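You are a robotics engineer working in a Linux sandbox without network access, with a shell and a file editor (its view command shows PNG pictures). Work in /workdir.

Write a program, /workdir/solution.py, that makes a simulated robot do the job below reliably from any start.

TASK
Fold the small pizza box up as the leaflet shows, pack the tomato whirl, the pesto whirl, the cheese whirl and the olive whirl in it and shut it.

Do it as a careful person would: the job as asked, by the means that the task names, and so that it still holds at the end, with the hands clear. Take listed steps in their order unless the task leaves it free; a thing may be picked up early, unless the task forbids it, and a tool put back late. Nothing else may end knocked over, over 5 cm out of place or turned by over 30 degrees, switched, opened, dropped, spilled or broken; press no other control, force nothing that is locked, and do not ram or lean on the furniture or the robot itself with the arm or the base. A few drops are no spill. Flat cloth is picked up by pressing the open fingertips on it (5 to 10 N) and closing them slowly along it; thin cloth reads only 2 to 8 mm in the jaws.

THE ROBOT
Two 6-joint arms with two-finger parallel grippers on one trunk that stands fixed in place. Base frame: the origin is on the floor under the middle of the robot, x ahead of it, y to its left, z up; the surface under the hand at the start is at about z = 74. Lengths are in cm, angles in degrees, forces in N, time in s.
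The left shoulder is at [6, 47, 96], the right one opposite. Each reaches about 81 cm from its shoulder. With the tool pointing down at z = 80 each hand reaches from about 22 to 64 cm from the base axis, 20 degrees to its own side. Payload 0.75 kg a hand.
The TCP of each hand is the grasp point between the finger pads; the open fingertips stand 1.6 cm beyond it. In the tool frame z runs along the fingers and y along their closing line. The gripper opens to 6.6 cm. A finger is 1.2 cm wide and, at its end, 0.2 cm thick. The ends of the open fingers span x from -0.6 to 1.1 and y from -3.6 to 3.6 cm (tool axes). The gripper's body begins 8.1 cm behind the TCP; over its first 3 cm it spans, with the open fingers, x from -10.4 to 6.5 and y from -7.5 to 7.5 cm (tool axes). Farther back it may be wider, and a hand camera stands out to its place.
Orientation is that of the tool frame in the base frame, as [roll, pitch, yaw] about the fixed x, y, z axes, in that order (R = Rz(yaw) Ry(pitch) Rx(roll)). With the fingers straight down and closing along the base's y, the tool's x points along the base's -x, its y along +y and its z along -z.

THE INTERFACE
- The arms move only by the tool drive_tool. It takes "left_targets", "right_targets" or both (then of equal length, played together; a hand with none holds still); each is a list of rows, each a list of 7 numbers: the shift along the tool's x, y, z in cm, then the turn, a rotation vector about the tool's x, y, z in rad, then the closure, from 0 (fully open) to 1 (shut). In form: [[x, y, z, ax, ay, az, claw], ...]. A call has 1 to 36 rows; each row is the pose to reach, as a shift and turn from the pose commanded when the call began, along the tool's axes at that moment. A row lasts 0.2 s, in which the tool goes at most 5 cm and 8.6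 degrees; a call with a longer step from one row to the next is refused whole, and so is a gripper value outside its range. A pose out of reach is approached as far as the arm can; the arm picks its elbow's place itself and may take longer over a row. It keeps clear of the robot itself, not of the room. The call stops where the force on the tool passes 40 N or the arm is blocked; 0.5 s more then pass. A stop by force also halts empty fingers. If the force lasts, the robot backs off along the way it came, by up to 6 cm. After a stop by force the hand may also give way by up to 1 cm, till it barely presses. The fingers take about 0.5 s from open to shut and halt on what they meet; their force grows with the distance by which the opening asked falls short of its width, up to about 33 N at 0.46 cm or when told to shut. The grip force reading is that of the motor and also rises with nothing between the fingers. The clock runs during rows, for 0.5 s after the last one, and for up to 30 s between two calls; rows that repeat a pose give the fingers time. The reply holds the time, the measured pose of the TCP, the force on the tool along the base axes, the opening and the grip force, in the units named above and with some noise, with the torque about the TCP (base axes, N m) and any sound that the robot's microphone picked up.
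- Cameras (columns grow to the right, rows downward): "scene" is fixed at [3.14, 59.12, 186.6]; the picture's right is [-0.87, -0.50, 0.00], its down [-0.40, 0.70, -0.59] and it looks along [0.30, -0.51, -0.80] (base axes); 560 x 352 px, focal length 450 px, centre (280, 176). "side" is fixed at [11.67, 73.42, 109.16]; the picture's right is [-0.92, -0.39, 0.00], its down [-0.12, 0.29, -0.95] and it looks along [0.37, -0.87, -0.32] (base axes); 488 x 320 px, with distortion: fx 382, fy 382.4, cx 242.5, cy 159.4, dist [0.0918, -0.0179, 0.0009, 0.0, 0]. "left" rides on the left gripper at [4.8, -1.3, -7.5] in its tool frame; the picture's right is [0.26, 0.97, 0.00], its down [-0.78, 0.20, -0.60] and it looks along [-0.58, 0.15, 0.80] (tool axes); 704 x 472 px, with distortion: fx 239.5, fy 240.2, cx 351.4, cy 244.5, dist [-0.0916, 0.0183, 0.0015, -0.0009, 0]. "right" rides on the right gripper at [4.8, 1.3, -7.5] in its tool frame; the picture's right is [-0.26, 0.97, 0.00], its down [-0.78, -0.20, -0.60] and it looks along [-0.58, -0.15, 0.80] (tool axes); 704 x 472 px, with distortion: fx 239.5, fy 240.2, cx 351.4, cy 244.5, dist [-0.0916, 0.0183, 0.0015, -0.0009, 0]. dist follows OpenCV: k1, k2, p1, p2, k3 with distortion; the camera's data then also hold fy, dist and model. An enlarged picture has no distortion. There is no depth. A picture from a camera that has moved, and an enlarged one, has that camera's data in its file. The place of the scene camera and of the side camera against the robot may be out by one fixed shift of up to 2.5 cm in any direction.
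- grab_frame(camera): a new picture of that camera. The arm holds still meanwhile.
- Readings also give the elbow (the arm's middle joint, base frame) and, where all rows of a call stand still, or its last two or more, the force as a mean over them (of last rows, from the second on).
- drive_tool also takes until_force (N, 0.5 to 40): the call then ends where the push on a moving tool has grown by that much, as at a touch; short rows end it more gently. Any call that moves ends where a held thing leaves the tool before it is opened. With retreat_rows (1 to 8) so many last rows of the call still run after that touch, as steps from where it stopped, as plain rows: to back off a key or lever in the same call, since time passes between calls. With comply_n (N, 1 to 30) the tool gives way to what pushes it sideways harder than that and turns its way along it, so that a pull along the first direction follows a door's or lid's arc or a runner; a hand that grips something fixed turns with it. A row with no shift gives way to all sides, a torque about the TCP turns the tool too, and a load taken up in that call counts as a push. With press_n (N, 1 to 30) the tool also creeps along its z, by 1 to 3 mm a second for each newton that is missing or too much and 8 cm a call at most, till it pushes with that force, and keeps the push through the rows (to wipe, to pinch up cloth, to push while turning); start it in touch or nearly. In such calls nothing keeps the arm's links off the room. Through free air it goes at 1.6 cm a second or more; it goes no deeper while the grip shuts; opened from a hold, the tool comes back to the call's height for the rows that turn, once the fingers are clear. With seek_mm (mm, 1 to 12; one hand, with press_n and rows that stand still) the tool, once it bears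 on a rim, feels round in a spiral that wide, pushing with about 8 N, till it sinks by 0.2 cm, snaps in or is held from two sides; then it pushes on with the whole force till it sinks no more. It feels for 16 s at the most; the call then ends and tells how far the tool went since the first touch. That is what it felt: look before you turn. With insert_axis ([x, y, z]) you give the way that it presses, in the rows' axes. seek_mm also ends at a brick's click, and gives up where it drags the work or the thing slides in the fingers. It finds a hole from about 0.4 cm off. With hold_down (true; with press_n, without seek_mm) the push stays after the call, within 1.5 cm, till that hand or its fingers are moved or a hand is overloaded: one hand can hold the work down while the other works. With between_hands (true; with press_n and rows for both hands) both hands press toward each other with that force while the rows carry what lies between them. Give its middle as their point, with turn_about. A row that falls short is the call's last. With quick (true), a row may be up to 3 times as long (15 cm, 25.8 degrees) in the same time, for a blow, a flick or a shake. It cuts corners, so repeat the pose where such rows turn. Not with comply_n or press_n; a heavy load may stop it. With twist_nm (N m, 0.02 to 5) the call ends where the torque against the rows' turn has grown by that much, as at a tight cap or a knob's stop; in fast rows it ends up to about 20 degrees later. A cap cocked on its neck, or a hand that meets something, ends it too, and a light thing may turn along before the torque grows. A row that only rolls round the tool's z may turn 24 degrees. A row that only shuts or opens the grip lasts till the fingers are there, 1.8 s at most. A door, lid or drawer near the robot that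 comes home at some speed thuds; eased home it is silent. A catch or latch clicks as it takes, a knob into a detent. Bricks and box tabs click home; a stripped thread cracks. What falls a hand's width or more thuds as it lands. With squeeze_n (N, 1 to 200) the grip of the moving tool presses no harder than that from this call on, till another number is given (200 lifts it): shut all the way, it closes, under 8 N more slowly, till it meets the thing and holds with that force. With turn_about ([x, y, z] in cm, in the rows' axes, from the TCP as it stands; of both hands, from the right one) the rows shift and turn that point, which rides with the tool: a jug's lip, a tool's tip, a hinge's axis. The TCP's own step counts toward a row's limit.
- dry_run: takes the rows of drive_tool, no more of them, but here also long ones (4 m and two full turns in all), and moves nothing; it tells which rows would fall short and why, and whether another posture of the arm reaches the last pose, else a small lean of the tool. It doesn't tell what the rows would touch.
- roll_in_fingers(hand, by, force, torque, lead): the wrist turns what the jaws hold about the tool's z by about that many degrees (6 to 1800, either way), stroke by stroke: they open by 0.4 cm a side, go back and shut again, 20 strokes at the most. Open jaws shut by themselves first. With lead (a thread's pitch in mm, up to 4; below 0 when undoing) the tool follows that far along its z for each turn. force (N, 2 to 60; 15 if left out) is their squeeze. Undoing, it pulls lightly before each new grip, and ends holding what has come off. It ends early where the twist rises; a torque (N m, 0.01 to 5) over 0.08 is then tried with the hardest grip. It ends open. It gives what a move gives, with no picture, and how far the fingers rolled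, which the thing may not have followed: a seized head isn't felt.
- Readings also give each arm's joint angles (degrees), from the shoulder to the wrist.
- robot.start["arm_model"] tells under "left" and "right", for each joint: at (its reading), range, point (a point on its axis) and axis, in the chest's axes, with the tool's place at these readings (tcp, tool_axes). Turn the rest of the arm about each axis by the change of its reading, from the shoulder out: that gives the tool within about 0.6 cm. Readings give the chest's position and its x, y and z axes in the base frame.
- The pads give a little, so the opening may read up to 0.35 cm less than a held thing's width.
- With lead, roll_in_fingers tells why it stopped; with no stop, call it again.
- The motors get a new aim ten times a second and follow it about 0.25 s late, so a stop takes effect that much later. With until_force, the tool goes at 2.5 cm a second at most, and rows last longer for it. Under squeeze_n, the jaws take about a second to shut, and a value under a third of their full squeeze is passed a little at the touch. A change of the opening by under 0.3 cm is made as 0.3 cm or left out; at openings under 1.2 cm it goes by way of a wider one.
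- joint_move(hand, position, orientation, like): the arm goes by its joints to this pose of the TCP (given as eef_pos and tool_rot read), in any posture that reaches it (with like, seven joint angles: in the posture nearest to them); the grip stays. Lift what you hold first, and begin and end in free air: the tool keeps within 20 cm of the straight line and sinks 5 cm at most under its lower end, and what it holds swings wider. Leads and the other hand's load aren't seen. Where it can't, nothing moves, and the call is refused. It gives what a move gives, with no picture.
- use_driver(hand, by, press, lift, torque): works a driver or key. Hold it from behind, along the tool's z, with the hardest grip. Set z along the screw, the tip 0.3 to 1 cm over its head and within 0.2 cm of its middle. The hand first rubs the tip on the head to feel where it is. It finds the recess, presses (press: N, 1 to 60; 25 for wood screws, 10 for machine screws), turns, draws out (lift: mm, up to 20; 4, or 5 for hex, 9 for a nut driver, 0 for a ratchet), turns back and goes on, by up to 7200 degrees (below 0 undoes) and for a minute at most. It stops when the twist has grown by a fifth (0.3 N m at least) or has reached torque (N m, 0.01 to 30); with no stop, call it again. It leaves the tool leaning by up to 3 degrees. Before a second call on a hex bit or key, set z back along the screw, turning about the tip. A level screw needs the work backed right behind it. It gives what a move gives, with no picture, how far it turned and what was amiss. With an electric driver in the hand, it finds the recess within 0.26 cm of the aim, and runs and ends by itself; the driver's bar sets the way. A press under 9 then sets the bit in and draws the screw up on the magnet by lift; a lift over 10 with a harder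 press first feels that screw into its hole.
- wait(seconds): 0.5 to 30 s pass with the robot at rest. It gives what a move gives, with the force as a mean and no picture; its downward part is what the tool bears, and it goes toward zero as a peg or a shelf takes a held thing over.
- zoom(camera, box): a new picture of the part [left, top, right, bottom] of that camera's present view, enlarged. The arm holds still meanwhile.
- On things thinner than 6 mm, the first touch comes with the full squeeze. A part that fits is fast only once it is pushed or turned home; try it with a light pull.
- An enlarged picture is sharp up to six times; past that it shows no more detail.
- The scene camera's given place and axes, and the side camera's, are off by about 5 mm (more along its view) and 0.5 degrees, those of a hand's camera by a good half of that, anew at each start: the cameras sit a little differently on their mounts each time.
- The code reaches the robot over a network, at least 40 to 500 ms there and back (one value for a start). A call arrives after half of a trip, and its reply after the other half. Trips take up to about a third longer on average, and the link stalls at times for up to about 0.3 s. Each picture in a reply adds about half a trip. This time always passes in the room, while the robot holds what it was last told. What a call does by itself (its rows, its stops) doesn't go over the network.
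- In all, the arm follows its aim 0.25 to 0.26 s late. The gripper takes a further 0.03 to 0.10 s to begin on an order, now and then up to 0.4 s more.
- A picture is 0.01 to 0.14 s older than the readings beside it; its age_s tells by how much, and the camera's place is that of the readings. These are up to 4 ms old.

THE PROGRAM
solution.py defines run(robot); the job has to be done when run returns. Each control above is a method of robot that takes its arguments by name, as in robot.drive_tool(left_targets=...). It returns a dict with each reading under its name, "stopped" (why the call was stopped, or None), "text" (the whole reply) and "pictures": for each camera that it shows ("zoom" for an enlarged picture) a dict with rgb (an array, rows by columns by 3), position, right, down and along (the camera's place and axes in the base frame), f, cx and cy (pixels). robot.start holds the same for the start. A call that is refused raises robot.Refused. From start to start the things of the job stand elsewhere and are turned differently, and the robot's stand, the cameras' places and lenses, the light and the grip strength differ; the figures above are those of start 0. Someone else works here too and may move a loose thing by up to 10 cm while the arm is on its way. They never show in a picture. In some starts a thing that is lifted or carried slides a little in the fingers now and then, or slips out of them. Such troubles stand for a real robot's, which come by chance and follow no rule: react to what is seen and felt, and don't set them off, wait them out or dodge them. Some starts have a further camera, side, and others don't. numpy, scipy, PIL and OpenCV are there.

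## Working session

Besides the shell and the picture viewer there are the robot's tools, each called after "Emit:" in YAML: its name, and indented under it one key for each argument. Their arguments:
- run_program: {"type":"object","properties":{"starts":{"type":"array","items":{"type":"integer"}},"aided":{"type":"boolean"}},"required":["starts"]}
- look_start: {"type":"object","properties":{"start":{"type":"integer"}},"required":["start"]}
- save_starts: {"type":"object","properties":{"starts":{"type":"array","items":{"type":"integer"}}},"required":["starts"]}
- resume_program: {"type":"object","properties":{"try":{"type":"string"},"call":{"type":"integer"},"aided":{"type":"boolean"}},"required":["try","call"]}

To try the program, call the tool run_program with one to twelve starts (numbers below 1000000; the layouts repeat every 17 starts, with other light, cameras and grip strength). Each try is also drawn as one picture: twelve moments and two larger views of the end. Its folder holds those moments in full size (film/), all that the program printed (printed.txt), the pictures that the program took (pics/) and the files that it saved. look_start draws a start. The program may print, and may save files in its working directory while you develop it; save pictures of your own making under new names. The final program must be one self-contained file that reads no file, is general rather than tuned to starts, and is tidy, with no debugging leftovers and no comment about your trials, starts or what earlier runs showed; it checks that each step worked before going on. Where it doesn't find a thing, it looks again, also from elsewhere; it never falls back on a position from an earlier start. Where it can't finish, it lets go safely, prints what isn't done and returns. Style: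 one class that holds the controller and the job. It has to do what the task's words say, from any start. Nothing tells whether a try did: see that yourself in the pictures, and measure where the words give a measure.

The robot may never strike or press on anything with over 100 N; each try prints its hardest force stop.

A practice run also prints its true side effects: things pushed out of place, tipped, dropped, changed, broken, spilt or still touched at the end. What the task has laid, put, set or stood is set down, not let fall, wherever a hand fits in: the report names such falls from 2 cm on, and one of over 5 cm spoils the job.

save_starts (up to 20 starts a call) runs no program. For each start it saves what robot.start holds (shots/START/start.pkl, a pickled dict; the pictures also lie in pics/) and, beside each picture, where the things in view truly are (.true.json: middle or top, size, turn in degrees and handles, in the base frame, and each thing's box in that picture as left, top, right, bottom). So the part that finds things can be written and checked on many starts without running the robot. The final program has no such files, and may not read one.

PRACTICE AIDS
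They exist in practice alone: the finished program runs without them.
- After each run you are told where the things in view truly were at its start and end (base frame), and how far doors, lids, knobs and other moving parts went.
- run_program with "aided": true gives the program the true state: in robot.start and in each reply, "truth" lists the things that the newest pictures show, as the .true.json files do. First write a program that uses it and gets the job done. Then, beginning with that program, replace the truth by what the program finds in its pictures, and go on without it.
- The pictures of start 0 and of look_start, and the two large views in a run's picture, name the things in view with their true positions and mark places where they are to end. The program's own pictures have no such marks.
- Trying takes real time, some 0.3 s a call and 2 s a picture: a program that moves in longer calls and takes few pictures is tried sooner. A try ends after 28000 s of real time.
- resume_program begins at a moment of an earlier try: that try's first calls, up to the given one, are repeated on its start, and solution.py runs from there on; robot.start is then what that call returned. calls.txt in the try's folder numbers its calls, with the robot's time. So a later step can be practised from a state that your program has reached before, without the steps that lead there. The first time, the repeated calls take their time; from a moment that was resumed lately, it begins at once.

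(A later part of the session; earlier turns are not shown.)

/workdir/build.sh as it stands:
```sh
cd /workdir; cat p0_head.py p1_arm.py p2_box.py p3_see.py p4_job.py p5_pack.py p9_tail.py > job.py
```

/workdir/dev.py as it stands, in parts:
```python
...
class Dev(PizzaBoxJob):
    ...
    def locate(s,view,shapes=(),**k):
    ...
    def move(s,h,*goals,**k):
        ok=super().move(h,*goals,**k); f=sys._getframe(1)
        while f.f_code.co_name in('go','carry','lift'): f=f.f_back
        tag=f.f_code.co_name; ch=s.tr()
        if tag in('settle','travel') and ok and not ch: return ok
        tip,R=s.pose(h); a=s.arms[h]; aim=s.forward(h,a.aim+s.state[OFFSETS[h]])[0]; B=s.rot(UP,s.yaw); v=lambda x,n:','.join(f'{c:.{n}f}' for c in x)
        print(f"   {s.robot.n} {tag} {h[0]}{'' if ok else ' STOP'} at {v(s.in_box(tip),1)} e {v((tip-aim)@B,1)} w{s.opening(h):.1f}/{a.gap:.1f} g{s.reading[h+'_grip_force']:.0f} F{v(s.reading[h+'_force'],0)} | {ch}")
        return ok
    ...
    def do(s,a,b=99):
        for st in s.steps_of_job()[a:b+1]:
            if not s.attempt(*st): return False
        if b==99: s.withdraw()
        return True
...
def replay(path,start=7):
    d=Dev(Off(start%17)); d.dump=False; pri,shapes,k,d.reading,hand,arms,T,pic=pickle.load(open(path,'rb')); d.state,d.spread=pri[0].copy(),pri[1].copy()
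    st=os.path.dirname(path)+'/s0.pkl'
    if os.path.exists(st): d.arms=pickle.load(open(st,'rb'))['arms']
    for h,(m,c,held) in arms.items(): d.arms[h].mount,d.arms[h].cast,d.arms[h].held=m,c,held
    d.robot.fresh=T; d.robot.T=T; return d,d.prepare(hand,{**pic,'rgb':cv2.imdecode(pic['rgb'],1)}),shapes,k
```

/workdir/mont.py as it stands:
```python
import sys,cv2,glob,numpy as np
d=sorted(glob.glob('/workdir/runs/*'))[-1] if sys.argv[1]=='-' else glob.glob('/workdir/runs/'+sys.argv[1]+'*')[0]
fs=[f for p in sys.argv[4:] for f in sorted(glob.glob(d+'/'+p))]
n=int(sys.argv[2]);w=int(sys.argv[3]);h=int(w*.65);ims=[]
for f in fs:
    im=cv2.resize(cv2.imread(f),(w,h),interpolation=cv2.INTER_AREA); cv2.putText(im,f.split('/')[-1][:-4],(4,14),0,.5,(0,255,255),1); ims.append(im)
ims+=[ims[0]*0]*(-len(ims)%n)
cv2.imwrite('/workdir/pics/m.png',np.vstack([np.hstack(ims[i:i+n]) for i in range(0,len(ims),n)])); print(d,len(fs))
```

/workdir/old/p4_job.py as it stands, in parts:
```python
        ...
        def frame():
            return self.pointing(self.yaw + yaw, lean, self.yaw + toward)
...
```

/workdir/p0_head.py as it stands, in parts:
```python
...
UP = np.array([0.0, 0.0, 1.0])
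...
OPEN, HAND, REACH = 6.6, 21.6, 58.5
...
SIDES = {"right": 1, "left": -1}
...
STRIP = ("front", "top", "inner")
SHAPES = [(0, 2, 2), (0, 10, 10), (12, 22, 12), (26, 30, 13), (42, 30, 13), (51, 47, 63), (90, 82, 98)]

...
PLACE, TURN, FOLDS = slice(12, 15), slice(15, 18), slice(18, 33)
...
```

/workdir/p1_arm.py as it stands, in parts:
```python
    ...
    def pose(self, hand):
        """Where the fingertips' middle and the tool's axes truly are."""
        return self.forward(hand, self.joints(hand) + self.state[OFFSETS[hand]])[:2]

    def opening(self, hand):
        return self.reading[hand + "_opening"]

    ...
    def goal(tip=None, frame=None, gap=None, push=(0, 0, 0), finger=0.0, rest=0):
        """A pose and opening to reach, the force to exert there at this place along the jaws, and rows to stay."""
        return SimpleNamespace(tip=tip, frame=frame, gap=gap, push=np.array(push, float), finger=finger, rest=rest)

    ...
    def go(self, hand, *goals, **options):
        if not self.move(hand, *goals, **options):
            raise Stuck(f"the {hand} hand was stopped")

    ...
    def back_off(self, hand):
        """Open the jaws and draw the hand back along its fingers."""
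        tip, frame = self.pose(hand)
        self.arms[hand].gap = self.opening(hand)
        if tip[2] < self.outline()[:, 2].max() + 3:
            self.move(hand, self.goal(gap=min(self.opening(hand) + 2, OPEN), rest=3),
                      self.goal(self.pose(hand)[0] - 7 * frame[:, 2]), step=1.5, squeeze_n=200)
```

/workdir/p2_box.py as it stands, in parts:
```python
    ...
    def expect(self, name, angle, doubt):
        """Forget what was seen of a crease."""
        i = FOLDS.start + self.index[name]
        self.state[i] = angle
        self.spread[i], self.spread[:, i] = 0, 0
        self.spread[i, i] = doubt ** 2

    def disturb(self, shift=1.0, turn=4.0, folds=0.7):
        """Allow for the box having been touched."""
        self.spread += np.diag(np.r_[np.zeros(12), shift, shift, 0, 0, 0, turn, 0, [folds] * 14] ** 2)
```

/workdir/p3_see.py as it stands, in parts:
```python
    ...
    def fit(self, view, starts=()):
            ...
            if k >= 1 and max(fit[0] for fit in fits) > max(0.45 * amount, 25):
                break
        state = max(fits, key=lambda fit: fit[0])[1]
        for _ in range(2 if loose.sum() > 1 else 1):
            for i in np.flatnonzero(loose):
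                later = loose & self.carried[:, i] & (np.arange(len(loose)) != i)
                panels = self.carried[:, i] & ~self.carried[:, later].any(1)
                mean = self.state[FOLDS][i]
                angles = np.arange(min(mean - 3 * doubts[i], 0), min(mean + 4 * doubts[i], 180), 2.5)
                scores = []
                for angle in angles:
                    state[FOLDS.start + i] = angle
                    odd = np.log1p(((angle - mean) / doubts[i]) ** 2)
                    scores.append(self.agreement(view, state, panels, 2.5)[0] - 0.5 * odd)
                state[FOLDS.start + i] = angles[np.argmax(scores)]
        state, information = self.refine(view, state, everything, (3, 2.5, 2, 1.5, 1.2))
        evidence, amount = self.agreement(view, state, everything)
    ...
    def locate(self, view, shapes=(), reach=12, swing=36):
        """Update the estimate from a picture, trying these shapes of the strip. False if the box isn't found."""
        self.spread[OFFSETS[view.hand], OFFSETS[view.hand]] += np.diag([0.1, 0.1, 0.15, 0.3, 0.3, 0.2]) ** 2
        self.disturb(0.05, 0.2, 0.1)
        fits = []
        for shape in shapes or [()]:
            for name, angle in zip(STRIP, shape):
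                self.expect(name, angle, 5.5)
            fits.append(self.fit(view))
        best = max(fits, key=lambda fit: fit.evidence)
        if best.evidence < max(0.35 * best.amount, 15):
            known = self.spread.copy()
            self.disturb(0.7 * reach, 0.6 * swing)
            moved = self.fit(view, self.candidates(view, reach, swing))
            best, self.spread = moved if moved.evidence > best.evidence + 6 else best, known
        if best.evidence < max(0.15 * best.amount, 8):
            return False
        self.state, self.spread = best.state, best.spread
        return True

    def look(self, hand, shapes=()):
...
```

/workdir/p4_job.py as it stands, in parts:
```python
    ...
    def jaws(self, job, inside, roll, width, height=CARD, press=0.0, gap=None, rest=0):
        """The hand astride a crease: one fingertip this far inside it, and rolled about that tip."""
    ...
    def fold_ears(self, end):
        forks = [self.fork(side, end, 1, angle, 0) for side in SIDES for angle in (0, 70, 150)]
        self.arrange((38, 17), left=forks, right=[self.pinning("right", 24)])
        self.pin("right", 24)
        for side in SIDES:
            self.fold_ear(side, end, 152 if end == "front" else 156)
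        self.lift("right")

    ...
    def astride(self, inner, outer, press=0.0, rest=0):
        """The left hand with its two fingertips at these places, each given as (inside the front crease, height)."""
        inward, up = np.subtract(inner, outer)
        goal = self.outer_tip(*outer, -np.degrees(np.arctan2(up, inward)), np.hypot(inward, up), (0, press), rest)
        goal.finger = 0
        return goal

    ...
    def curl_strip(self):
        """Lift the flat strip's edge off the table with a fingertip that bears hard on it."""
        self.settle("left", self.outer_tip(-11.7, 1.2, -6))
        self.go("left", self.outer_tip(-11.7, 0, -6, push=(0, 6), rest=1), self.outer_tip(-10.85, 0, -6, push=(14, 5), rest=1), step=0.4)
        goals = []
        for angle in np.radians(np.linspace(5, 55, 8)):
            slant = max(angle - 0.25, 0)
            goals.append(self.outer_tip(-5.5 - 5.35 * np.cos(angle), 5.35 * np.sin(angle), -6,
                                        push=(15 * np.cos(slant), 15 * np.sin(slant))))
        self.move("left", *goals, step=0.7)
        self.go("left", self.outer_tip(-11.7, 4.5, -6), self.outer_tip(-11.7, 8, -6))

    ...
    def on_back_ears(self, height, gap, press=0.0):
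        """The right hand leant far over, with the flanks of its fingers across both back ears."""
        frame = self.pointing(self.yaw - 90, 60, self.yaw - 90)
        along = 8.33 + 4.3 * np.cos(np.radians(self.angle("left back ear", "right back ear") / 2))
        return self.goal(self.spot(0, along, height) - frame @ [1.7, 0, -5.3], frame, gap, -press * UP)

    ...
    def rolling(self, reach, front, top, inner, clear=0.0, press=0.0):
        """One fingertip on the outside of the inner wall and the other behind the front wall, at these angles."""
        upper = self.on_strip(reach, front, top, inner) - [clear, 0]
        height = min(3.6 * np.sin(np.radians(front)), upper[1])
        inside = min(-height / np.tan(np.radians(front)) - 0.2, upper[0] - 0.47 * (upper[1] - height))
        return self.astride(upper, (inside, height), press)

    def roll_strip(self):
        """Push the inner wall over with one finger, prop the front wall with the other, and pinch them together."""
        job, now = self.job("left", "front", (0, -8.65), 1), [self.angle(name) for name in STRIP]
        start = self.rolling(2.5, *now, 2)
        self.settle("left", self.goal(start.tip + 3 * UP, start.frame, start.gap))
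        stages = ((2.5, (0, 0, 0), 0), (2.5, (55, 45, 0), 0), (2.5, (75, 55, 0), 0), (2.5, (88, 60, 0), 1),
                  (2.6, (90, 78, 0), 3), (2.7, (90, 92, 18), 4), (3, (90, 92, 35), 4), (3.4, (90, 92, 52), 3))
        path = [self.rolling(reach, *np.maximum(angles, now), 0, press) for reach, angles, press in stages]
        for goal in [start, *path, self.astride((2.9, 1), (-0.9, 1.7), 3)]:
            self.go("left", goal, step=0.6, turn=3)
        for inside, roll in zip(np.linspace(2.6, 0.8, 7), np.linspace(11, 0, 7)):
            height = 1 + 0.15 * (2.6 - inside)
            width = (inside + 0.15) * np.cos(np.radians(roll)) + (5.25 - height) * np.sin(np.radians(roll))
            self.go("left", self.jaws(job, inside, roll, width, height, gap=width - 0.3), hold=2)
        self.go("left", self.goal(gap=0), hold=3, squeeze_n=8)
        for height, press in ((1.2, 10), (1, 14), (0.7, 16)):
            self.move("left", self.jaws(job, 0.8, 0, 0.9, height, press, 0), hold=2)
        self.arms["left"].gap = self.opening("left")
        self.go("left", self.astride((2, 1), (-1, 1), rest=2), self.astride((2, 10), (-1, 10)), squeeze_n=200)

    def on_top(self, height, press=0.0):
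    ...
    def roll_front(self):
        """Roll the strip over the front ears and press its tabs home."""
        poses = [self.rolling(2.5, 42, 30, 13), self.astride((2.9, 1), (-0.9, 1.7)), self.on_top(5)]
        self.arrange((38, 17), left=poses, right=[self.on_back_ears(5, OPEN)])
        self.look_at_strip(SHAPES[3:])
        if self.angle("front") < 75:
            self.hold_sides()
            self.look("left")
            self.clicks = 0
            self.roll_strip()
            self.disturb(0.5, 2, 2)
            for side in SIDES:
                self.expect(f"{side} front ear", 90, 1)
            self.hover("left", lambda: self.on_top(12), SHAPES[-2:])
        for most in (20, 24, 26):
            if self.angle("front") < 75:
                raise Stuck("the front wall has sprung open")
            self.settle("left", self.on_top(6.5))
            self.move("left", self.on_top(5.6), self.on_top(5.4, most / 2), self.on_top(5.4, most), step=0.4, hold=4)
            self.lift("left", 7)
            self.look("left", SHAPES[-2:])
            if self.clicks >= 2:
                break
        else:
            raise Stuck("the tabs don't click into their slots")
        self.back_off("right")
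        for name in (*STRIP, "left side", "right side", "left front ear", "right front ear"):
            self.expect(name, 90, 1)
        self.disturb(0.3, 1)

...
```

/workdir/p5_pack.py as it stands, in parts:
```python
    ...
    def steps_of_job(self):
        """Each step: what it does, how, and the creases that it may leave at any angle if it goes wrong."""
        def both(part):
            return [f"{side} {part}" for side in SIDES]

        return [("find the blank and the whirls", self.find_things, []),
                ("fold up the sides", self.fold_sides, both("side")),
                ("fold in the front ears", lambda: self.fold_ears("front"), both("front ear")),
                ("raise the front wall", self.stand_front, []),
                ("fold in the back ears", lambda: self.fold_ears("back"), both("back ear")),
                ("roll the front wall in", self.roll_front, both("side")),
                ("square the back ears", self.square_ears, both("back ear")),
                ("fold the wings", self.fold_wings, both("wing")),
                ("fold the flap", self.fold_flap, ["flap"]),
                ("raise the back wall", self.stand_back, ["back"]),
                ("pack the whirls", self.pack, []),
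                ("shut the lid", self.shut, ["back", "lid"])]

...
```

```bash
cd /workdir && ./lg - 170 | sed -n '/^   315 /,$p' | grep 'look\|Trying\|==\|!!\|STOP\|to=' | head -50; ./lg - 170 | sed -n '/^ 62 look/,/^ 74 look/p;/^ 87 look/,/^ 104 look/p'; python3 mont.py - 2 600 v225.jpg v232.jpg
```

```text
   315 roll_strip l at 0.0,-8.5,4.3 e -0.0,-0.1,0.0 w3.1/3.1 g2 F-2,3,-7 | rbe=65 fr=77 to=42 in=80
   316 roll_strip l at -0.0,-7.7,3.9 e -0.0,-0.2,-0.0 w2.9/3.0 g2 F-11,8,3 | rfe=90 fr=87 ls=91 to=45 in=83 lfe=90 @=36.7,19.2,183
   !! 317 ['stopped in row 6 (left hand): the held thing left the tool; the commanded pose is now the measured one']
   319 roll_strip l at -0.0,-8.1,2.5 e -0.0,-0.2,-0.2 w2.0/2.0 g1 F3,-2,7 | lbe=66 fr=88 to=56 in=104
   322 roll_strip l at 0.1,-7.8,1.1 e 0.1,-0.2,-0.2 w3.8/3.9 g4 F-8,10,3 | rs=90 ls=88 to=47 in=97 @=36.7,19.3,183
   !! 323 ['stopped in row 2 (left hand): the held thing left the tool; the commanded pose is now the measured one']
   !! 324 ['stopped in row 2 (left hand): the held thing left the tool; the commanded pose is now the measured one']
   !! 326 ['stopped in row 3 (left hand): the held thing left the tool; the commanded pose is now the measured one']
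   327 roll_strip l at 0.1,-8.0,1.3 e 0.1,-0.1,0.1 w2.7/2.8 g7 F8,-7,-6 | to=44 in=111 @=36.7,19.3,183 tilt3
   328 roll_strip l at 0.1,-8.0,1.2 e 0.1,-0.0,-0.1 w2.5/2.4 g5 F10,-8,-1 | fr=90 to=41 in=116
   329 roll_strip l at 0.1,-8.1,1.1 e 0.1,-0.0,-0.1 w2.3/1.9 g18 F10,-10,-3 | to=36 in=122 @=36.7,19.4,183 tilt3
   337 roll_strip l at 0.3,-7.7,9.8 e 0.3,0.4,-0.2 w3.0/3.0 g1 F-2,-2,-13 | rbe=72 ba=17 lbe=73 to=42 in=111 @=36.4,20.9,184 tilt34
   !! 338 ['stopped in row 7 (left hand): the arm was blocked; the commanded pose is now the measured one']
   338 settle l STOP at -0.5,-9.1,10.3 e 0.0,0.0,0.0 w4.0/3.0 g21 F0,2,0 | @=36.6,22.2,176 tilt32
Trying to roll the front wall in: the left hand was stopped.
   !! 339 ['stopped in row 9 (left hand): the held thing left the tool; the commanded pose is now the measured one']
   340 back_off r at 1.4,8.4,8.3 e -0.1,-0.1,-0.2 w5.9/5.9 g0 F10,14,-8 | rbe=70 ba=8 lbe=60 to=50 @=34.9,21.1,162 tilt23
   341 settle l at 1.8,-16.8,22.1 e 0.0,0.4,0.1 w6.6/6.6 g0 F0,-1,-9 | rs=79 ba=2 li=2 lbe=66 ls=78 to=35 in=72 @=35.0,21.8,159
 344 look l FAIL 0/120 [0, -18] box 35.2,20.2,168 e(0.2,-1.6,9) rs=105/79 rfe=90/81 rbe=84/70 ls=94/78 lfe=90/82 lbe=83/66
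 346 look l ok 57/134  box 35.1,21.5,160 e(0.1,-0.3,1) rs=78/79 rfe=90/81 rbe=84/70 ls=79/78 lfe=90/82 lbe=85/66
 348 look l ok 65/139  box 35.0,21.5,159 e(0.0,-0.3,0) rfe=90/81 rbe=82/70 lfe=90/82 lbe=84/66
 356 look l ok 70/147  box 37.3,17.1,180 e(0.1,-0.2,1) rfe=90/81 rbe=82/70 lfe=90/82 lbe=84/66
 358 look l ok 43/120 [4, 4, 43, 14] box 37.3,17.1,180 e(0.1,-0.2,1) fr=45/51 to=40/35 in=64/72 rfe=90/81 rbe=81/70 lfe=90/82 lbe=84/66
 360 look r ok 57/143  box 37.4,17.2,180 e(0.2,-0.1,1) rfe=89/81 rbe=81/70 lfe=89/82 lbe=84/66
 368 look l ok 39/96  box 37.4,17.2,180 e(0.2,-0.2,0) rbe=81/69 lbe=83/63
   372 roll_strip l at -0.2,-10.9,3.9 e -0.2,0.0,-0.2 w3.6/3.6 g0 F6,2,0 | fr=54 to=38 in=74
   !! 374 ['stopped in row 8 (left hand): the held thing left the tool; the commanded pose is now the measured one']
   !! 375 ['stopped in row 3 (left hand): the held thing left the tool; the commanded pose is now the measured one']
   376 roll_strip l at -0.3,-8.4,4.4 e -0.3,0.0,0.1 w2.9/3.1 g16 F2,0,-6 | rbe=76 lbe=70 fr=74 to=22 in=100 @=37.6,17.0,180
   377 roll_strip l at -0.4,-7.6,4.5 e -0.4,-0.0,0.6 w3.5/2.9 g13 F-10,10,16 | rbe=84 rfe=93 lbe=78 fr=72 to=6 in=114 lfe=94 @=37.7,16.2,180
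   378 roll_strip l at -0.6,-7.3,4.8 e -0.6,0.3,1.5 w3.4/2.5 g19 F-12,10,28 | fr=75 to=14 in=108 @=37.9,16.0,179
   !! 379 ['stopped in row 3 (left hand): the force on the tool passed its limit at 53 N (the readings are from after the ']
   379 roll_strip l STOP at -0.7,-7.4,4.7 e 0.0,0.0,0.0 w3.8/2.0 g7 F0,1,4 | rfe=89 lbe=75 to=24 in=99 @=37.9,16.3,179
Trying to roll the front wall in: the left hand was stopped.
   380 back_off l at -0.6,-7.4,11.8 e -0.1,0.1,0.2 w5.8/5.8 g0 F-1,2,-9 | rbe=86 fr=52 ls=88 to=26 in=74 lfe=86 @=37.9,16.3,179 tilt1
 385 look l ok 65/136  box 38.0,16.4,180 e(0.0,0.1,1) to=38/26 rs=78/79 rfe=95/81 ls=74/76 lfe=94/81 lbe=83/75
 387 look l ok 50/122 [9, 10, 50, 23] box 38.1,16.3,180 e(0.1,-0.0,1) fr=47/52 to=38/26 in=62/74 rfe=95/81 lfe=94/81 lbe=83/75
Trying to roll the front wall in: the right hand is held back.
== 5 roll the front wall in: FAILED t=855 | rbe=84 rs=79 ba=2 rw=1 li=1 rfe=81 lbe=75 fr=52 ls=76 fl=1 to=26 in=74 lfe=81 lw=1 @=38.0,16.3,179
 62 look l ok 74/137  box 40.9,17.1,182 e(-0.3,-0.4,-0) rs=68/70
   64 bend l at 7.3,-1.9,0.3 e -0.1,0.1,-0.0 w6.6/6.6 g0 F5,-7,23 | @=41.3,17.4,182
   65 bend l at 6.8,-2.0,0.9 e -0.1,0.0,0.0 w5.7/5.8 g0 F-11,8,20 | rs=81 @=41.2,17.5,182
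   66 bend l at 6.2,-2.0,1.6 e 0.0,0.0,0.1 w5.0/4.9 g0 F-13,10,24 | rs=100
   67 bend l at 5.3,-2.0,1.5 e -0.1,0.0,0.0 w3.4/3.6 g0 F-13,6,26 | rs=127
   !! 68 ['stopped in row 5 (left hand): the held thing left the tool; the commanded pose is now the measured one']
   69 bend l at 5.2,-2.0,1.2 e 0.2,0.0,0.2 w2.4/2.4 g2 F-9,3,26 | rbe=-9 rs=139 rfe=-9
   !! 70 ['stopped in row 1 (left hand): the held thing left the tool; the commanded pose is now the measured one']
   !! 71 ['stopped in row 3 (left hand): the force on the tool passed its limit at 40 N (the readings are from after the ']
   71 let_go l STOP at 5.8,-2.0,1.8 e 0.0,0.0,0.0 w4.5/4.5 g0 F-14,8,4 | rbe=-1 rs=106 rfe=-1 @=41.6,17.4,182
   72 let_go l at 7.3,-2.2,6.7 e -0.0,-0.2,-0.3 w6.6/6.6 g0 F9,-9,-6 | rs=78 @=43.4,17.1,179
 74 look l ok 77/133  box 43.0,16.8,179 e(-0.4,-0.3,-0) rs=80/78
 87 look l ok 49/91  box 39.6,16.8,180 e(-0.4,-0.3,-0) 
   89 prise l at -9.6,-2.1,0.2 e -0.3,-0.1,-0.1 w6.5/6.6 g0 F13,-7,18 | @=39.6,17.1,181
   90 prise l at -9.5,-2.1,0.4 e -0.2,-0.1,-0.1 w6.4/5.3 g7 F10,-5,6 | ls=7 @=39.5,17.1,181
   91 prise l at -9.4,-2.1,1.1 e -0.1,-0.1,-0.0 w6.3/5.8 g6 F15,-10,7 | ls=23
   92 prise l at -8.8,-2.1,1.7 e 0.0,-0.1,-0.1 w5.7/5.7 g0 F12,-8,6 | ls=9
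   93 let_go l at -9.4,-1.9,6.7 e 0.1,0.1,-0.3 w6.6/6.6 g0 F-4,1,-9 | @=39.4,17.1,181
 95 look l ok 47/88  box 39.0,16.7,181 e(-0.4,-0.4,-0) ls=6/9
   99 prise l at -9.7,-2.2,0.2 e -0.4,-0.2,-0.0 w6.5/6.6 g0 F14,-8,22 | @=39.2,17.1,181
   100 prise l at -9.6,-2.2,0.5 e -0.3,-0.2,0.0 w6.5/5.3 g6 F7,-2,6 | ls=17 @=39.1,17.1,181
   101 prise l at -9.1,-2.2,1.1 e 0.1,-0.2,-0.1 w5.8/5.9 g0 F12,-6,8 | ls=12 @=38.5,17.0,182
   102 let_go l at -9.4,-2.1,6.6 e -0.0,-0.1,-0.4 w6.6/6.6 g0 F-3,1,-8 | @=38.4,17.0,182
 104 look l ok 48/87  box 38.2,16.6,181 e(-0.2,-0.4,-1) ls=10/12
/workdir/runs/068_start7 2
```

View /workdir/pics/m.png

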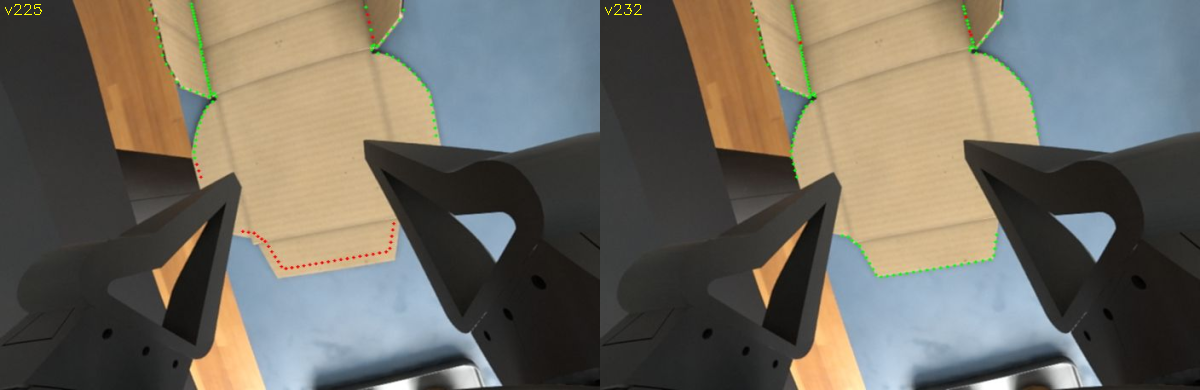

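```bash
cd /workdir && python3 - <<'EOF'
from dev import *
for extra in (0,1,2):
    d,v,sh,k=replay('runs/068_start7/v225.pk')
    print(np.sqrt(np.diag(d.spread))[18:25], d.state[18:25], {n:t.get('now') for n,t in d.robot.T.items() if n in('back','lid','flap')})
    i=18+d.index['back']; d.spread[i,i]+=extra**2
    d.locate(v,sh,**k); print(d.state[18:25])
EOF
```

```text
[0.2  0.7  3.55 3.91 2.27 2.85 3.81] [ 0.   36.97 27.76  9.38 -1.76 -4.29 -2.21] {'lid': 0.0, 'flap': 0.1}
 0 look r FAIL 12/92 [12, -16] box 36.4,18.7,180 e(0.1,-0.1,1) to=28/5 in=9/24
[ 0.   36.97 27.76  9.38 -1.76 -4.29 -2.21]
[0.2  0.7  3.55 3.91 2.27 2.85 3.81] [ 0.   36.97 27.76  9.38 -1.76 -4.29 -2.21] {'lid': 0.0, 'flap': 0.1}
 0 look r ok 42/93  box 36.4,18.6,180 e(0.1,-0.2,1) to=28/5 in=9/24
[ 0.   36.75 27.67  9.47  3.29 -5.09 -2.71]
[0.2  0.7  3.55 3.91 2.27 2.85 3.81] [ 0.   36.97 27.76  9.38 -1.76 -4.29 -2.21] {'lid': 0.0, 'flap': 0.1}
 0 look r ok 44/98  box 36.4,18.8,180 e(0.1,-0.0,1) to=28/5 in=9/24
[ 0.   36.89 27.74  9.4   3.45 -4.37 -2.83]
```

```bash
cd /workdir && python3 - <<'EOF'
def sub(f,a,b,n=1):
    s=open(f).read(); assert s.count(a)>=1,(f,a); assert n==0 or s.count(a)==n,(f,a,s.count(a)); open(f,'w').write(s.replace(a,b))
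open('ed.py','w').write('''def sub(f,a,b,n=1):
    f='/workdir/'+f; s=open(f).read(); assert s.count(a)>=1,(f,a); assert n==0 or s.count(a)==n,(f,a,s.count(a)); open(f,'w').write(s.replace(a,b))
def swap(f,start,end,new):
    f='/workdir/'+f; s=open(f).read(); i=s.index(start); j=s.index(end,i+1); open(f,'w').write(s[:i]+new+s[j:])
''')
sub('p2_box.py','''        self.spread += np.diag(np.r_[np.zeros(12), shift, shift, 0, 0, 0, turn, 0, [folds] * 14] ** 2)''',
'''        folds = folds * np.where(self.state[FOLDS][1:] > 5, 1, 0.2)
        self.spread += np.diag(np.r_[np.zeros(12), shift, shift, 0, 0, 0, turn, 0, folds] ** 2)''')
sub('p3_see.py','np.arange(min(mean - 3 * doubts[i], 0), min(','np.arange(0, min(')
sub('p3_see.py','''        self.state, self.spread = best.state, best.spread
''','''        self.state, self.spread = best.state, best.spread
        self.state[FOLDS] = np.maximum(self.state[FOLDS], -0.5)
''')
sub('p0_head.py','SHAPES = [(0, 2, 2), (0, 10, 10), (12, 22, 12), (26, 30, 13), (42, 30, 13), (51, 47, 63), (90, 82, 98)]',
 'SHAPES = [(0, 1, 1), (0, 4, 13), (14, 10, 20), (30, 12, 20), (43, 12, 20), (51, 48, 65), (90, 85, 95)]')
sub('p4_job.py','np.linspace(5, 55, 8)','np.linspace(5, 46, 7)')
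sub('p4_job.py','''        stages = ((2.5, (0, 0, 0), 0), (2.5, (55, 45, 0), 0), (2.5, (75, 55, 0), 0), (2.5, (88, 60, 0), 1),
                  (2.6, (90, 78, 0), 3), (2.7, (90, 92, 18), 4), (3, (90, 92, 35), 4), (3.4, (90, 92, 52), 3))
''','''        stages = ((1.6, (0, 0, 0), 0), (1.6, (55, 25, 25), 0), (1.5, (75, 35, 30), 0), (1.4, (88, 45, 30), 1),
                  (1.3, (90, 62, 35), 3), (1.3, (90, 80, 40), 5), (1.3, (90, 97, 45), 7), (2.4, (90, 94, 50), 4),
                  (3.4, (90, 92, 54), 3))
''')
sub('p4_job.py','start = self.rolling(2.5, *now, 2)','start = self.rolling(1.6, *now, 2)')
sub('p4_job.py','''        for height, press in ((1.2, 10), (1, 14), (0.7, 16)):
            self.move("left", self.jaws(job, 0.8, 0, 0.9, height, press, 0), hold=2)
        self.arms["left"].gap = self.opening("left")
        self.go("left", self.astride((2, 1), (-1, 1), rest=2), self.astride((2, 10), (-1, 10)), squeeze_n=200)
''','''        if self.opening("left") < 1.3:
            self.move("left", self.jaws(job, 0.8, 0, 0.9, 1, 9, 0), hold=3)
        self.arms["left"].gap = self.opening("left")
        self.go("left", self.astride((1.8, 1.2), (-1, 1.2)), self.astride((2.3, 1.5), (-4.3, 1.5), rest=2),
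                self.astride((2.3, 10), (-4.3, 10)), step=1.5, squeeze_n=200)
''')
sub('p1_arm.py','self.goal(self.pose(hand)[0] - 7 * frame[:, 2])','self.goal(tip + 5 * (UP - frame[:, 2]))')
sub('p1_arm.py','draw the hand back along its fingers.','draw the hand back and up.')
sub('p4_job.py','''        self.back_off("right")
        for name in (*STRIP''','''        self.go("right", self.on_back_ears(5.8, OPEN), self.on_back_ears(13, OPEN), step=1)
        for name in (*STRIP''')
sub('p5_pack.py','self.roll_front, both("side"))','self.roll_front, both("side") + both("back ear"))')
sub('p4_job.py','''            for side in SIDES:
                self.expect(f"{side} front ear", 90, 1)
''','')
EOF
sh build.sh; cat > go <<'EOF'
#!/bin/sh
# ./go a b [run/state] : write a dev solution that does steps a..b
cd /workdir; sh build.sh; python3 -c "import dev" || exit 1
cat > solution.py <<E
import sys
sys.path.insert(0,'/workdir')
from dev import *
@guard
def run(robot):
    d=Dev(robot${3:+,'$3.pkl'})
    $4
    d.do($1,$2)
E
[ -n "$3" ] && python3 -c "import pickle;print('call',pickle.load(open('/workdir/runs/$3.pkl','rb'))['calls'])"
true
EOF
chmod +x go; ./go 5 6 068_start7/s4 "[d.expect(n,0,.3) for n in('back','lid','flap','left wing','right wing')]"
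```

```text
call 255
```

Emit:
resume_program:
  try: "068_start7"
  call: 255
  aided: true

```text
start 7: the program ran to its end; ended at 709 s after 68 calls; force stops 1, the hardest at 40 N; side effects: none; picture: runs/069_start7/film.png
truly, at the start (base frame, cm): small pizza box middle [41.1, 7.8, 74.1], turned -177.0 degrees; tomato whirl middle [35.7, -35.6, 75.5], turned -81.0 degrees; small pizza box inside top [41.1, 7.7, 74.3], turned -177.0 degrees; pesto whirl middle [37.1, -44.1, 75.5], turned -11.0 degrees; cheese whirl middle [44.2, -34.2, 75.5], turned 59.0 degrees; olive whirl middle [45.6, -42.7, 75.5], turned 129.0 degrees; small pizza box right back ear middle [31.0, -3.9, 74.1], turned to 0.0 degrees (shut 90.0, open 0.0); small pizza box right side middle [30.4, 7.3, 74.1], turned to -0.0 degrees (shut 90.0, open 0.0); small pizza box back wall middle [41.7, -3.4, 74.1], turned to -0.0 degrees (shut 90.0, open 0.0); small pizza box right lid wing middle [32.6, -14.9, 74.1], turned to 0.0 degrees (shut 90.0, open 0.0); small pizza box lid middle [42.2, -14.1, 74.1], turned to 0.0 degrees (shut 90.0, open 0.0); small pizza box right front ear middle [29.8, 18.5, 74.1], turned to -0.0 degrees (shut 90.0, open 0.0); small pizza box left back ear middle [52.4, -2.8, 74.1], turned to 0.0 degrees (shut 90.0, open 0.0); small pizza box front wall middle [40.5, 19.0, 74.1], turned to -0.0 degrees (shut 90.0, open 0.0); small pizza box left side middle [51.8, 8.4, 74.1], turned to -0.0 degrees (shut 90.0, open 0.0); small baking tray middle [40.7, -39.2, 74.5], turned -81.0 degrees
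truly, at the end (base frame, cm): small pizza box middle [37.2, 24.9, 74.1], turned 177.0 degrees; tomato whirl middle [35.7, -35.6, 75.5], turned -81.0 degrees; small pizza box inside top [37.2, 24.7, 74.3], turned 177.0 degrees; pesto whirl middle [37.1, -44.1, 75.5], turned -11.0 degrees; cheese whirl middle [44.2, -34.2, 75.5], turned 59.0 degrees; olive whirl middle [45.6, -42.7, 75.5], turned 129.0 degrees; small pizza box left back ear middle [42.2, 16.6, 76.7], turned to 94.8 degrees (shut 90.0, open 0.0); small pizza box left side middle [45.4, 24.5, 76.7], turned to 89.2 degrees (shut 90.0, open 0.0); small pizza box back wall middle [36.7, 13.7, 74.1], turned to 0.0 degrees (shut 90.0, open 0.0); small pizza box right back ear middle [31.6, 17.0, 76.7], turned to 93.6 degrees (shut 90.0, open 0.0); small pizza box left lid wing middle [45.8, 2.2, 74.2], turned to 0.2 degrees (shut 90.0, open 0.0); small pizza box lid middle [36.2, 3.0, 74.1], turned to -0.0 degrees (shut 90.0, open 0.0); small pizza box left front ear middle [42.9, 33.0, 76.7], turned to 89.6 degrees (shut 90.0, open 0.0); small pizza box wall top middle [37.7, 33.2, 79.3], turned to 89.3 degrees (shut 90.0, open 0.0); small pizza box right side middle [29.1, 25.3, 76.7], turned to 90.6 degrees (shut 90.0, open 0.0); small pizza box inner wall middle [37.6, 32.8, 76.7], turned to 89.9 degrees (shut 90.0, open 0.0)
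truly, parts that move: small pizza box right back ear turns from 90 (shut) to 0 (open) degrees: 0 at the start, -9.4 to 172 on the way, 93.6 at the end; small pizza box right side turns from 90 (shut) to 0 (open) degrees: -0 at the start, -0 to 139.2 on the way, 90.6 at the end; small pizza box back wall turns from 90 (shut) to 0 (open) degrees: -0 at the start, -0.4 to 2.2 on the way, 0 at the end; small pizza box right lid wing turns from 90 (shut) to 0 (open) degrees: 0 at the start, 0 to 0.2 on the way, 0.2 at the end; small pizza box lid turns from 90 (shut) to 0 (open) degrees: 0 at the start, 0 to 1.2 on the way, -0 at the end; small pizza box right front ear turns from 90 (shut) to 0 (open) degrees: -0 at the start, -9.4 to 147.6 on the way, 89.6 at the end; small pizza box left back ear turns from 90 (shut) to 0 (open) degrees: 0 at the start, -8.5 to 172 on the way, 94.8 at the end; small pizza box front wall turns from 90 (shut) to 0 (open) degrees: -0 at the start, -0.1 to 90.5 on the way, 89.4 at the end
```

```bash
cd /workdir && ./lg - 170 | head -90
```

```text
/workdir/runs/069_start7/
   256 travel l at -4.1,9.1,11.5 e -0.0,0.0,-0.1 w6.5/6.6 g0 F-2,3,-5 | rbe=84 rs=78 rfe=81 lbe=83 fr=40 ls=74 to=5 in=24 lfe=80 @=36.5,19.0,179
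 258 look l ok 77/148 [77, 76, 32, 50] box 36.4,18.9,180 e(-0.1,-0.1,1) fr=36/39 to=13/5 in=20/24
 260 look r ok 64/132  box 36.6,19.1,180 e(0.1,0.1,1) to=13/5
   264 hold_sides r at 0.1,3.1,4.8 e 0.1,-0.1,0.2 w6.6/6.6 g0 F-8,-12,10 | lbe=85 @=36.6,19.0,180
   265 hold_sides r at 0.0,3.3,4.6 e 0.0,-0.0,0.1 w6.4/6.6 g0 F2,4,16 | rbe=82 rs=80
   266 hold_sides r at 0.1,3.4,4.2 e 0.1,0.1,0.0 w5.4/5.6 g0 F1,1,21 | rbe=80 rs=86 ls=81 @=36.6,19.1,180
   267 hold_sides r at 0.1,3.4,3.9 e 0.1,0.1,-0.1 w4.5/4.7 g0 F2,1,23 | rs=92 rfe=88 lbe=82 fr=38 ls=87 lfe=82
   268 hold_sides r at 0.3,3.4,3.8 e 0.3,0.1,0.0 w4.0/4.0 g0 F-8,-9,26 | ls=89 lfe=85
 269 look l ok 56/125  box 36.6,19.2,180 e(0.0,0.1,-0) to=12/5
   272 roll_strip l at 0.2,-16.8,3.4 e 0.2,-0.0,-0.2 w3.3/3.3 g0 F-8,-2,8 | 
   273 roll_strip l at 0.2,-14.8,3.5 e 0.2,-0.0,-0.2 w3.3/3.3 g0 F8,3,-11 | 
   274 roll_strip l at 0.1,-12.5,4.7 e 0.1,-0.1,-0.1 w4.0/4.1 g0 F11,4,-11 | fr=62 lfe=88
   275 roll_strip l at 0.1,-9.7,5.1 e 0.1,-0.2,-0.0 w3.6/3.7 g0 F9,3,-10 | fr=85
   276 roll_strip l at 0.0,-8.6,5.1 e 0.0,-0.6,0.1 w3.4/3.4 g0 F3,10,-2 | rfe=90 fr=90 to=18 in=41 lfe=90 @=36.6,19.1,179
   277 roll_strip l at -0.1,-8.1,5.0 e -0.1,-0.3,0.4 w2.9/2.9 g1 F-6,6,1 | to=43 in=45 @=36.6,19.0,179
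   278 roll_strip l at -0.1,-7.9,4.6 e -0.1,-0.1,0.4 w2.6/2.5 g1 F-4,3,2 | to=63
   279 roll_strip l at -0.1,-7.8,4.6 e -0.1,0.2,0.7 w2.1/2.0 g2 F-7,2,7 | to=69 in=52 @=36.7,19.0,179
   280 roll_strip l at 0.2,-7.5,3.2 e 0.2,0.1,-0.1 w2.5/2.5 g1 F-8,5,6 | lbe=84 to=85 in=60 @=36.7,19.1,179
   281 roll_strip l at 0.1,-7.3,2.5 e 0.1,0.0,0.0 w2.9/3.0 g2 F-5,4,9 | to=87
   282 roll_strip l at 0.3,-7.6,1.1 e 0.3,0.1,-0.2 w3.9/3.9 g1 F-8,7,3 | to=91 in=64
   283 roll_strip l at 0.3,-7.5,1.2 e 0.3,0.2,-0.1 w3.3/3.2 g2 F-6,1,-4 | rbe=82 in=66 @=36.7,19.1,179 tilt1
   284 roll_strip l at 0.2,-7.5,1.3 e 0.2,0.4,0.0 w2.7/2.8 g3 F8,-12,-6 | ba=2 in=69 @=36.7,19.1,179 tilt2
   285 roll_strip l at 0.2,-7.6,1.3 e 0.2,0.4,0.1 w2.5/2.4 g4 F6,-8,-2 | to=87 in=76
   286 roll_strip l at 0.2,-7.7,1.3 e 0.2,0.3,0.1 w2.1/1.9 g9 F10,-10,0 | to=81 in=85
   !! 287 ['stopped in row 3 (left hand): the held thing left the tool; the commanded pose is now the measured one']
   288 roll_strip l at 0.1,-8.1,1.3 e 0.1,0.1,0.1 w1.5/1.5 g4 F6,-7,-5 | to=72 in=101 @=36.8,19.2,179 tilt2
   !! 289 ['stopped in row 3 (left hand): the held thing left the tool; the commanded pose is now the measured one']
   290 roll_strip l at -0.0,-8.3,1.2 e -0.0,-0.1,-0.0 w1.1/1.1 g0 F6,-4,-6 | rbe=80 ba=0 to=69 in=109 @=36.9,19.1,179
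   291 roll_strip l at -0.1,-8.4,1.2 e -0.1,-0.1,-0.0 w0.8/0.7 g15 F10,-8,-1 | @=37.0,19.2,179
   292 roll_strip l at -0.1,-8.4,1.2 e -0.1,-0.1,-0.1 w0.8/0.0 g15 F10,-6,-1 | @=36.9,19.2,179
   293 roll_strip l at -0.1,-8.4,1.1 e -0.1,-0.1,0.1 w0.9/0.0 g16 F4,0,21 | to=74 in=106
   294 roll_strip l at -0.1,-9.7,10.1 e -0.1,-0.0,0.1 w6.6/6.6 g0 F-1,2,-8 | rbe=78 in=104 @=36.9,19.3,179
 296 look l ok 40/92 [20, 40] box 37.0,19.4,180 e(0.1,0.1,1) fr=89/90 to=82/75 in=95/104 rbe=85/78
   !! 299 ['heard: click, click']
   299 roll_front l at 0.1,-7.9,5.4 e 0.1,0.2,0.0 w6.6/6.6 g0 F6,-3,30 | to=89 in=90
   300 roll_front l at 0.2,-7.7,12.5 e 0.1,0.2,0.0 w6.6/6.6 g0 F-2,2,-7 | 
 301 look l ok 45/94 [25, 45] box 37.0,19.4,180 e(0.1,0.1,1) fr=89/89 to=82/89 in=95/90 rbe=85/78
   302 roll_front r at -0.9,2.8,17.0 e -0.9,-0.5,5.2 w6.6/6.6 g0 F10,14,-6 | 
== 5 roll the front wall in: ok t=665 | rbe=78 rs=91 rfe=90 lbe=83 fr=89 ls=89 to=89 in=90 lfe=90 @=36.9,19.3,179
SAVED s5 at call 302
 305 look l ok 53/110  box 36.9,19.3,180 e(0.0,0.0,1) 
   307 square_ear l at 7.0,8.6,3.2 e 0.1,0.0,0.0 w6.3/6.3 g0 F2,-4,4 | 
   308 square_ear l at 8.3,4.2,3.2 e 0.2,-0.0,-0.0 w0.5/0.4 g15 F8,-11,-1 | rbe=172 @=36.9,21.9,178
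   309 square_ear l at 7.1,8.6,12.0 e 0.1,0.0,0.0 w6.3/6.3 g0 F-2,1,-8 | rbe=94 @=37.5,21.9,175
 311 look l ok 53/99  box 37.4,21.9,176 e(-0.1,0.0,1) rbe=92/94
 313 look l ok 56/110  box 37.4,22.0,176 e(-0.1,0.1,1) 
 315 look l ok 50/108  box 37.4,21.9,176 e(-0.1,0.0,1) 
   317 square_ear l at -7.1,8.6,3.2 e -0.1,-0.0,0.0 w6.3/6.3 g0 F2,-2,3 | 
   318 square_ear l at -8.1,4.2,3.2 e -0.0,-0.0,0.0 w0.4/0.4 g21 F-14,10,1 | lbe=172 @=37.5,24.8,177 tilt1
   319 square_ear l at -6.8,8.7,11.8 e 0.2,0.1,-0.2 w6.1/6.3 g0 F-2,2,-8 | lbe=95 @=37.2,24.9,177
 321 look l ok 40/100  box 37.4,24.9,177 e(0.2,-0.0,0) lbe=97/95
 323 look l ok 46/107  box 37.4,24.9,177 e(0.2,-0.0,0) 
== 6 square the back ears: ok t=708 | rbe=94 rs=91 rfe=90 lbe=95 fr=89 ls=89 to=89 in=90 lfe=90 @=37.2,24.9,177
SAVED s6 at call 323
```

```bash
cd /workdir && python3 - <<'EOF'
from ed import *
sub('p4_job.py','self.jaws(job, 0.8, 0, 0.9, 1, 9, 0), hold=3','self.jaws(job, 0.8, 0, 0.9, 1, 13, 0), hold=3')
EOF
sed -n 300,304p runs/069_start7/calls.txt | cut -c1-300; ./go 7 99 069_start7/s6
```

```text
300 660.5 s drive_tool
301 660.7 s grab_frame
302 664.7 s drive_tool
303 669.8 s drive_tool
304 672.4 s drive_tool
call 323
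```

Emit:
resume_program:
  try: "069_start7"
  call: 323
  aided: true

```text
start 7: the program ran to its end; ended at 1492 s after 370 calls; force stops 3, the hardest at 40 N; side effects: none; picture: runs/070_start7/film.png
truly, at the start (base frame, cm): small pizza box middle [41.1, 7.8, 74.1], turned -177.0 degrees; tomato whirl middle [35.7, -35.6, 75.5], turned -81.0 degrees; small pizza box inside top [41.1, 7.7, 74.3], turned -177.0 degrees; pesto whirl middle [37.1, -44.1, 75.5], turned -11.0 degrees; cheese whirl middle [44.2, -34.2, 75.5], turned 59.0 degrees; olive whirl middle [45.6, -42.7, 75.5], turned 129.0 degrees; small pizza box right back ear middle [31.0, -3.9, 74.1], turned to 0.0 degrees (shut 90.0, open 0.0); small pizza box right side middle [30.4, 7.3, 74.1], turned to -0.0 degrees (shut 90.0, open 0.0); small pizza box back wall middle [41.7, -3.4, 74.1], turned to -0.0 degrees (shut 90.0, open 0.0); small pizza box right lid wing middle [32.6, -14.9, 74.1], turned to 0.0 degrees (shut 90.0, open 0.0); small pizza box lid middle [42.2, -14.1, 74.1], turned to 0.0 degrees (shut 90.0, open 0.0); small pizza box right front ear middle [29.8, 18.5, 74.1], turned to -0.0 degrees (shut 90.0, open 0.0); small pizza box left back ear middle [52.4, -2.8, 74.1], turned to 0.0 degrees (shut 90.0, open 0.0); small pizza box front wall middle [40.5, 19.0, 74.1], turned to -0.0 degrees (shut 90.0, open 0.0); small pizza box left side middle [51.8, 8.4, 74.1], turned to -0.0 degrees (shut 90.0, open 0.0); small baking tray middle [40.7, -39.2, 74.5], turned -81.0 degrees
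truly, at the end (base frame, cm): small pizza box middle [38.9, 6.9, 74.1], turned -174.0 degrees; tomato whirl middle [36.9, 4.7, 75.4], turned -67.0 degrees; small pizza box inside top [39.0, 6.8, 74.3], turned -174.0 degrees; pesto whirl middle [43.2, 5.3, 75.4], turned -12.0 degrees; cheese whirl middle [36.2, 11.1, 75.4], turned 64.0 degrees; olive whirl middle [42.8, 11.8, 75.4], turned 128.0 degrees; small pizza box lid flap middle [39.8, -1.6, 95.3], turned to 59.1 degrees (shut 90.0, open 0.0); small pizza box right lid wing middle [32.1, -3.0, 86.4], turned to 86.1 degrees (shut 90.0, open 0.0); small pizza box wall top middle [38.1, 15.3, 79.3], turned to 83.7 degrees (shut 90.0, open 0.0); small pizza box lid middle [40.1, -4.2, 86.2], turned to 44.3 degrees (shut 90.0, open 0.0); small baking tray middle [40.6, -39.1, 74.5], turned -81.0 degrees; small pizza box front wall middle [38.1, 15.6, 76.7], turned to 89.5 degrees (shut 90.0, open 0.0); small pizza box right front ear middle [32.9, 14.7, 76.7], turned to 89.6 degrees (shut 90.0, open 0.0); small pizza box inner wall middle [38.1, 14.9, 76.8], turned to 95.4 degrees (shut 90.0, open 0.0); small pizza box left lid wing middle [47.7, -1.4, 86.4], turned to 85.1 degrees (shut 90.0, open 0.0); small pizza box right back ear middle [34.5, -1.7, 76.7], turned to 93.8 degrees (shut 90.0, open 0.0)
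truly, parts that move: small pizza box right back ear turns from 90 (shut) to 0 (open) degrees: 0 at the start, 0 to 172 on the way, 93.8 at the end; small pizza box right side turns from 90 (shut) to 0 (open) degrees: -0 at the start, -0 to 92 on the way, 89.7 at the end; small pizza box back wall turns from 90 (shut) to 0 (open) degrees: -0 at the start, -0.2 to 91.2 on the way, 50.8 at the end; small pizza box right lid wing turns from 90 (shut) to 0 (open) degrees: 0 at the start, 0 to 165.8 on the way, 86.1 at the end; small pizza box lid turns from 90 (shut) to 0 (open) degrees: 0 at the start, -1.1 to 81.2 on the way, 44.3 at the end; small pizza box right front ear turns from 90 (shut) to 0 (open) degrees: -0 at the start, -0 to 90.1 on the way, 89.6 at the end; small pizza box left back ear turns from 90 (shut) to 0 (open) degrees: 0 at the start, 0 to 172 on the way, 94.7 at the end; small pizza box front wall turns from 90 (shut) to 0 (open) degrees: -0 at the start, -0 to 90.5 on the way, 89.5 at the end
```

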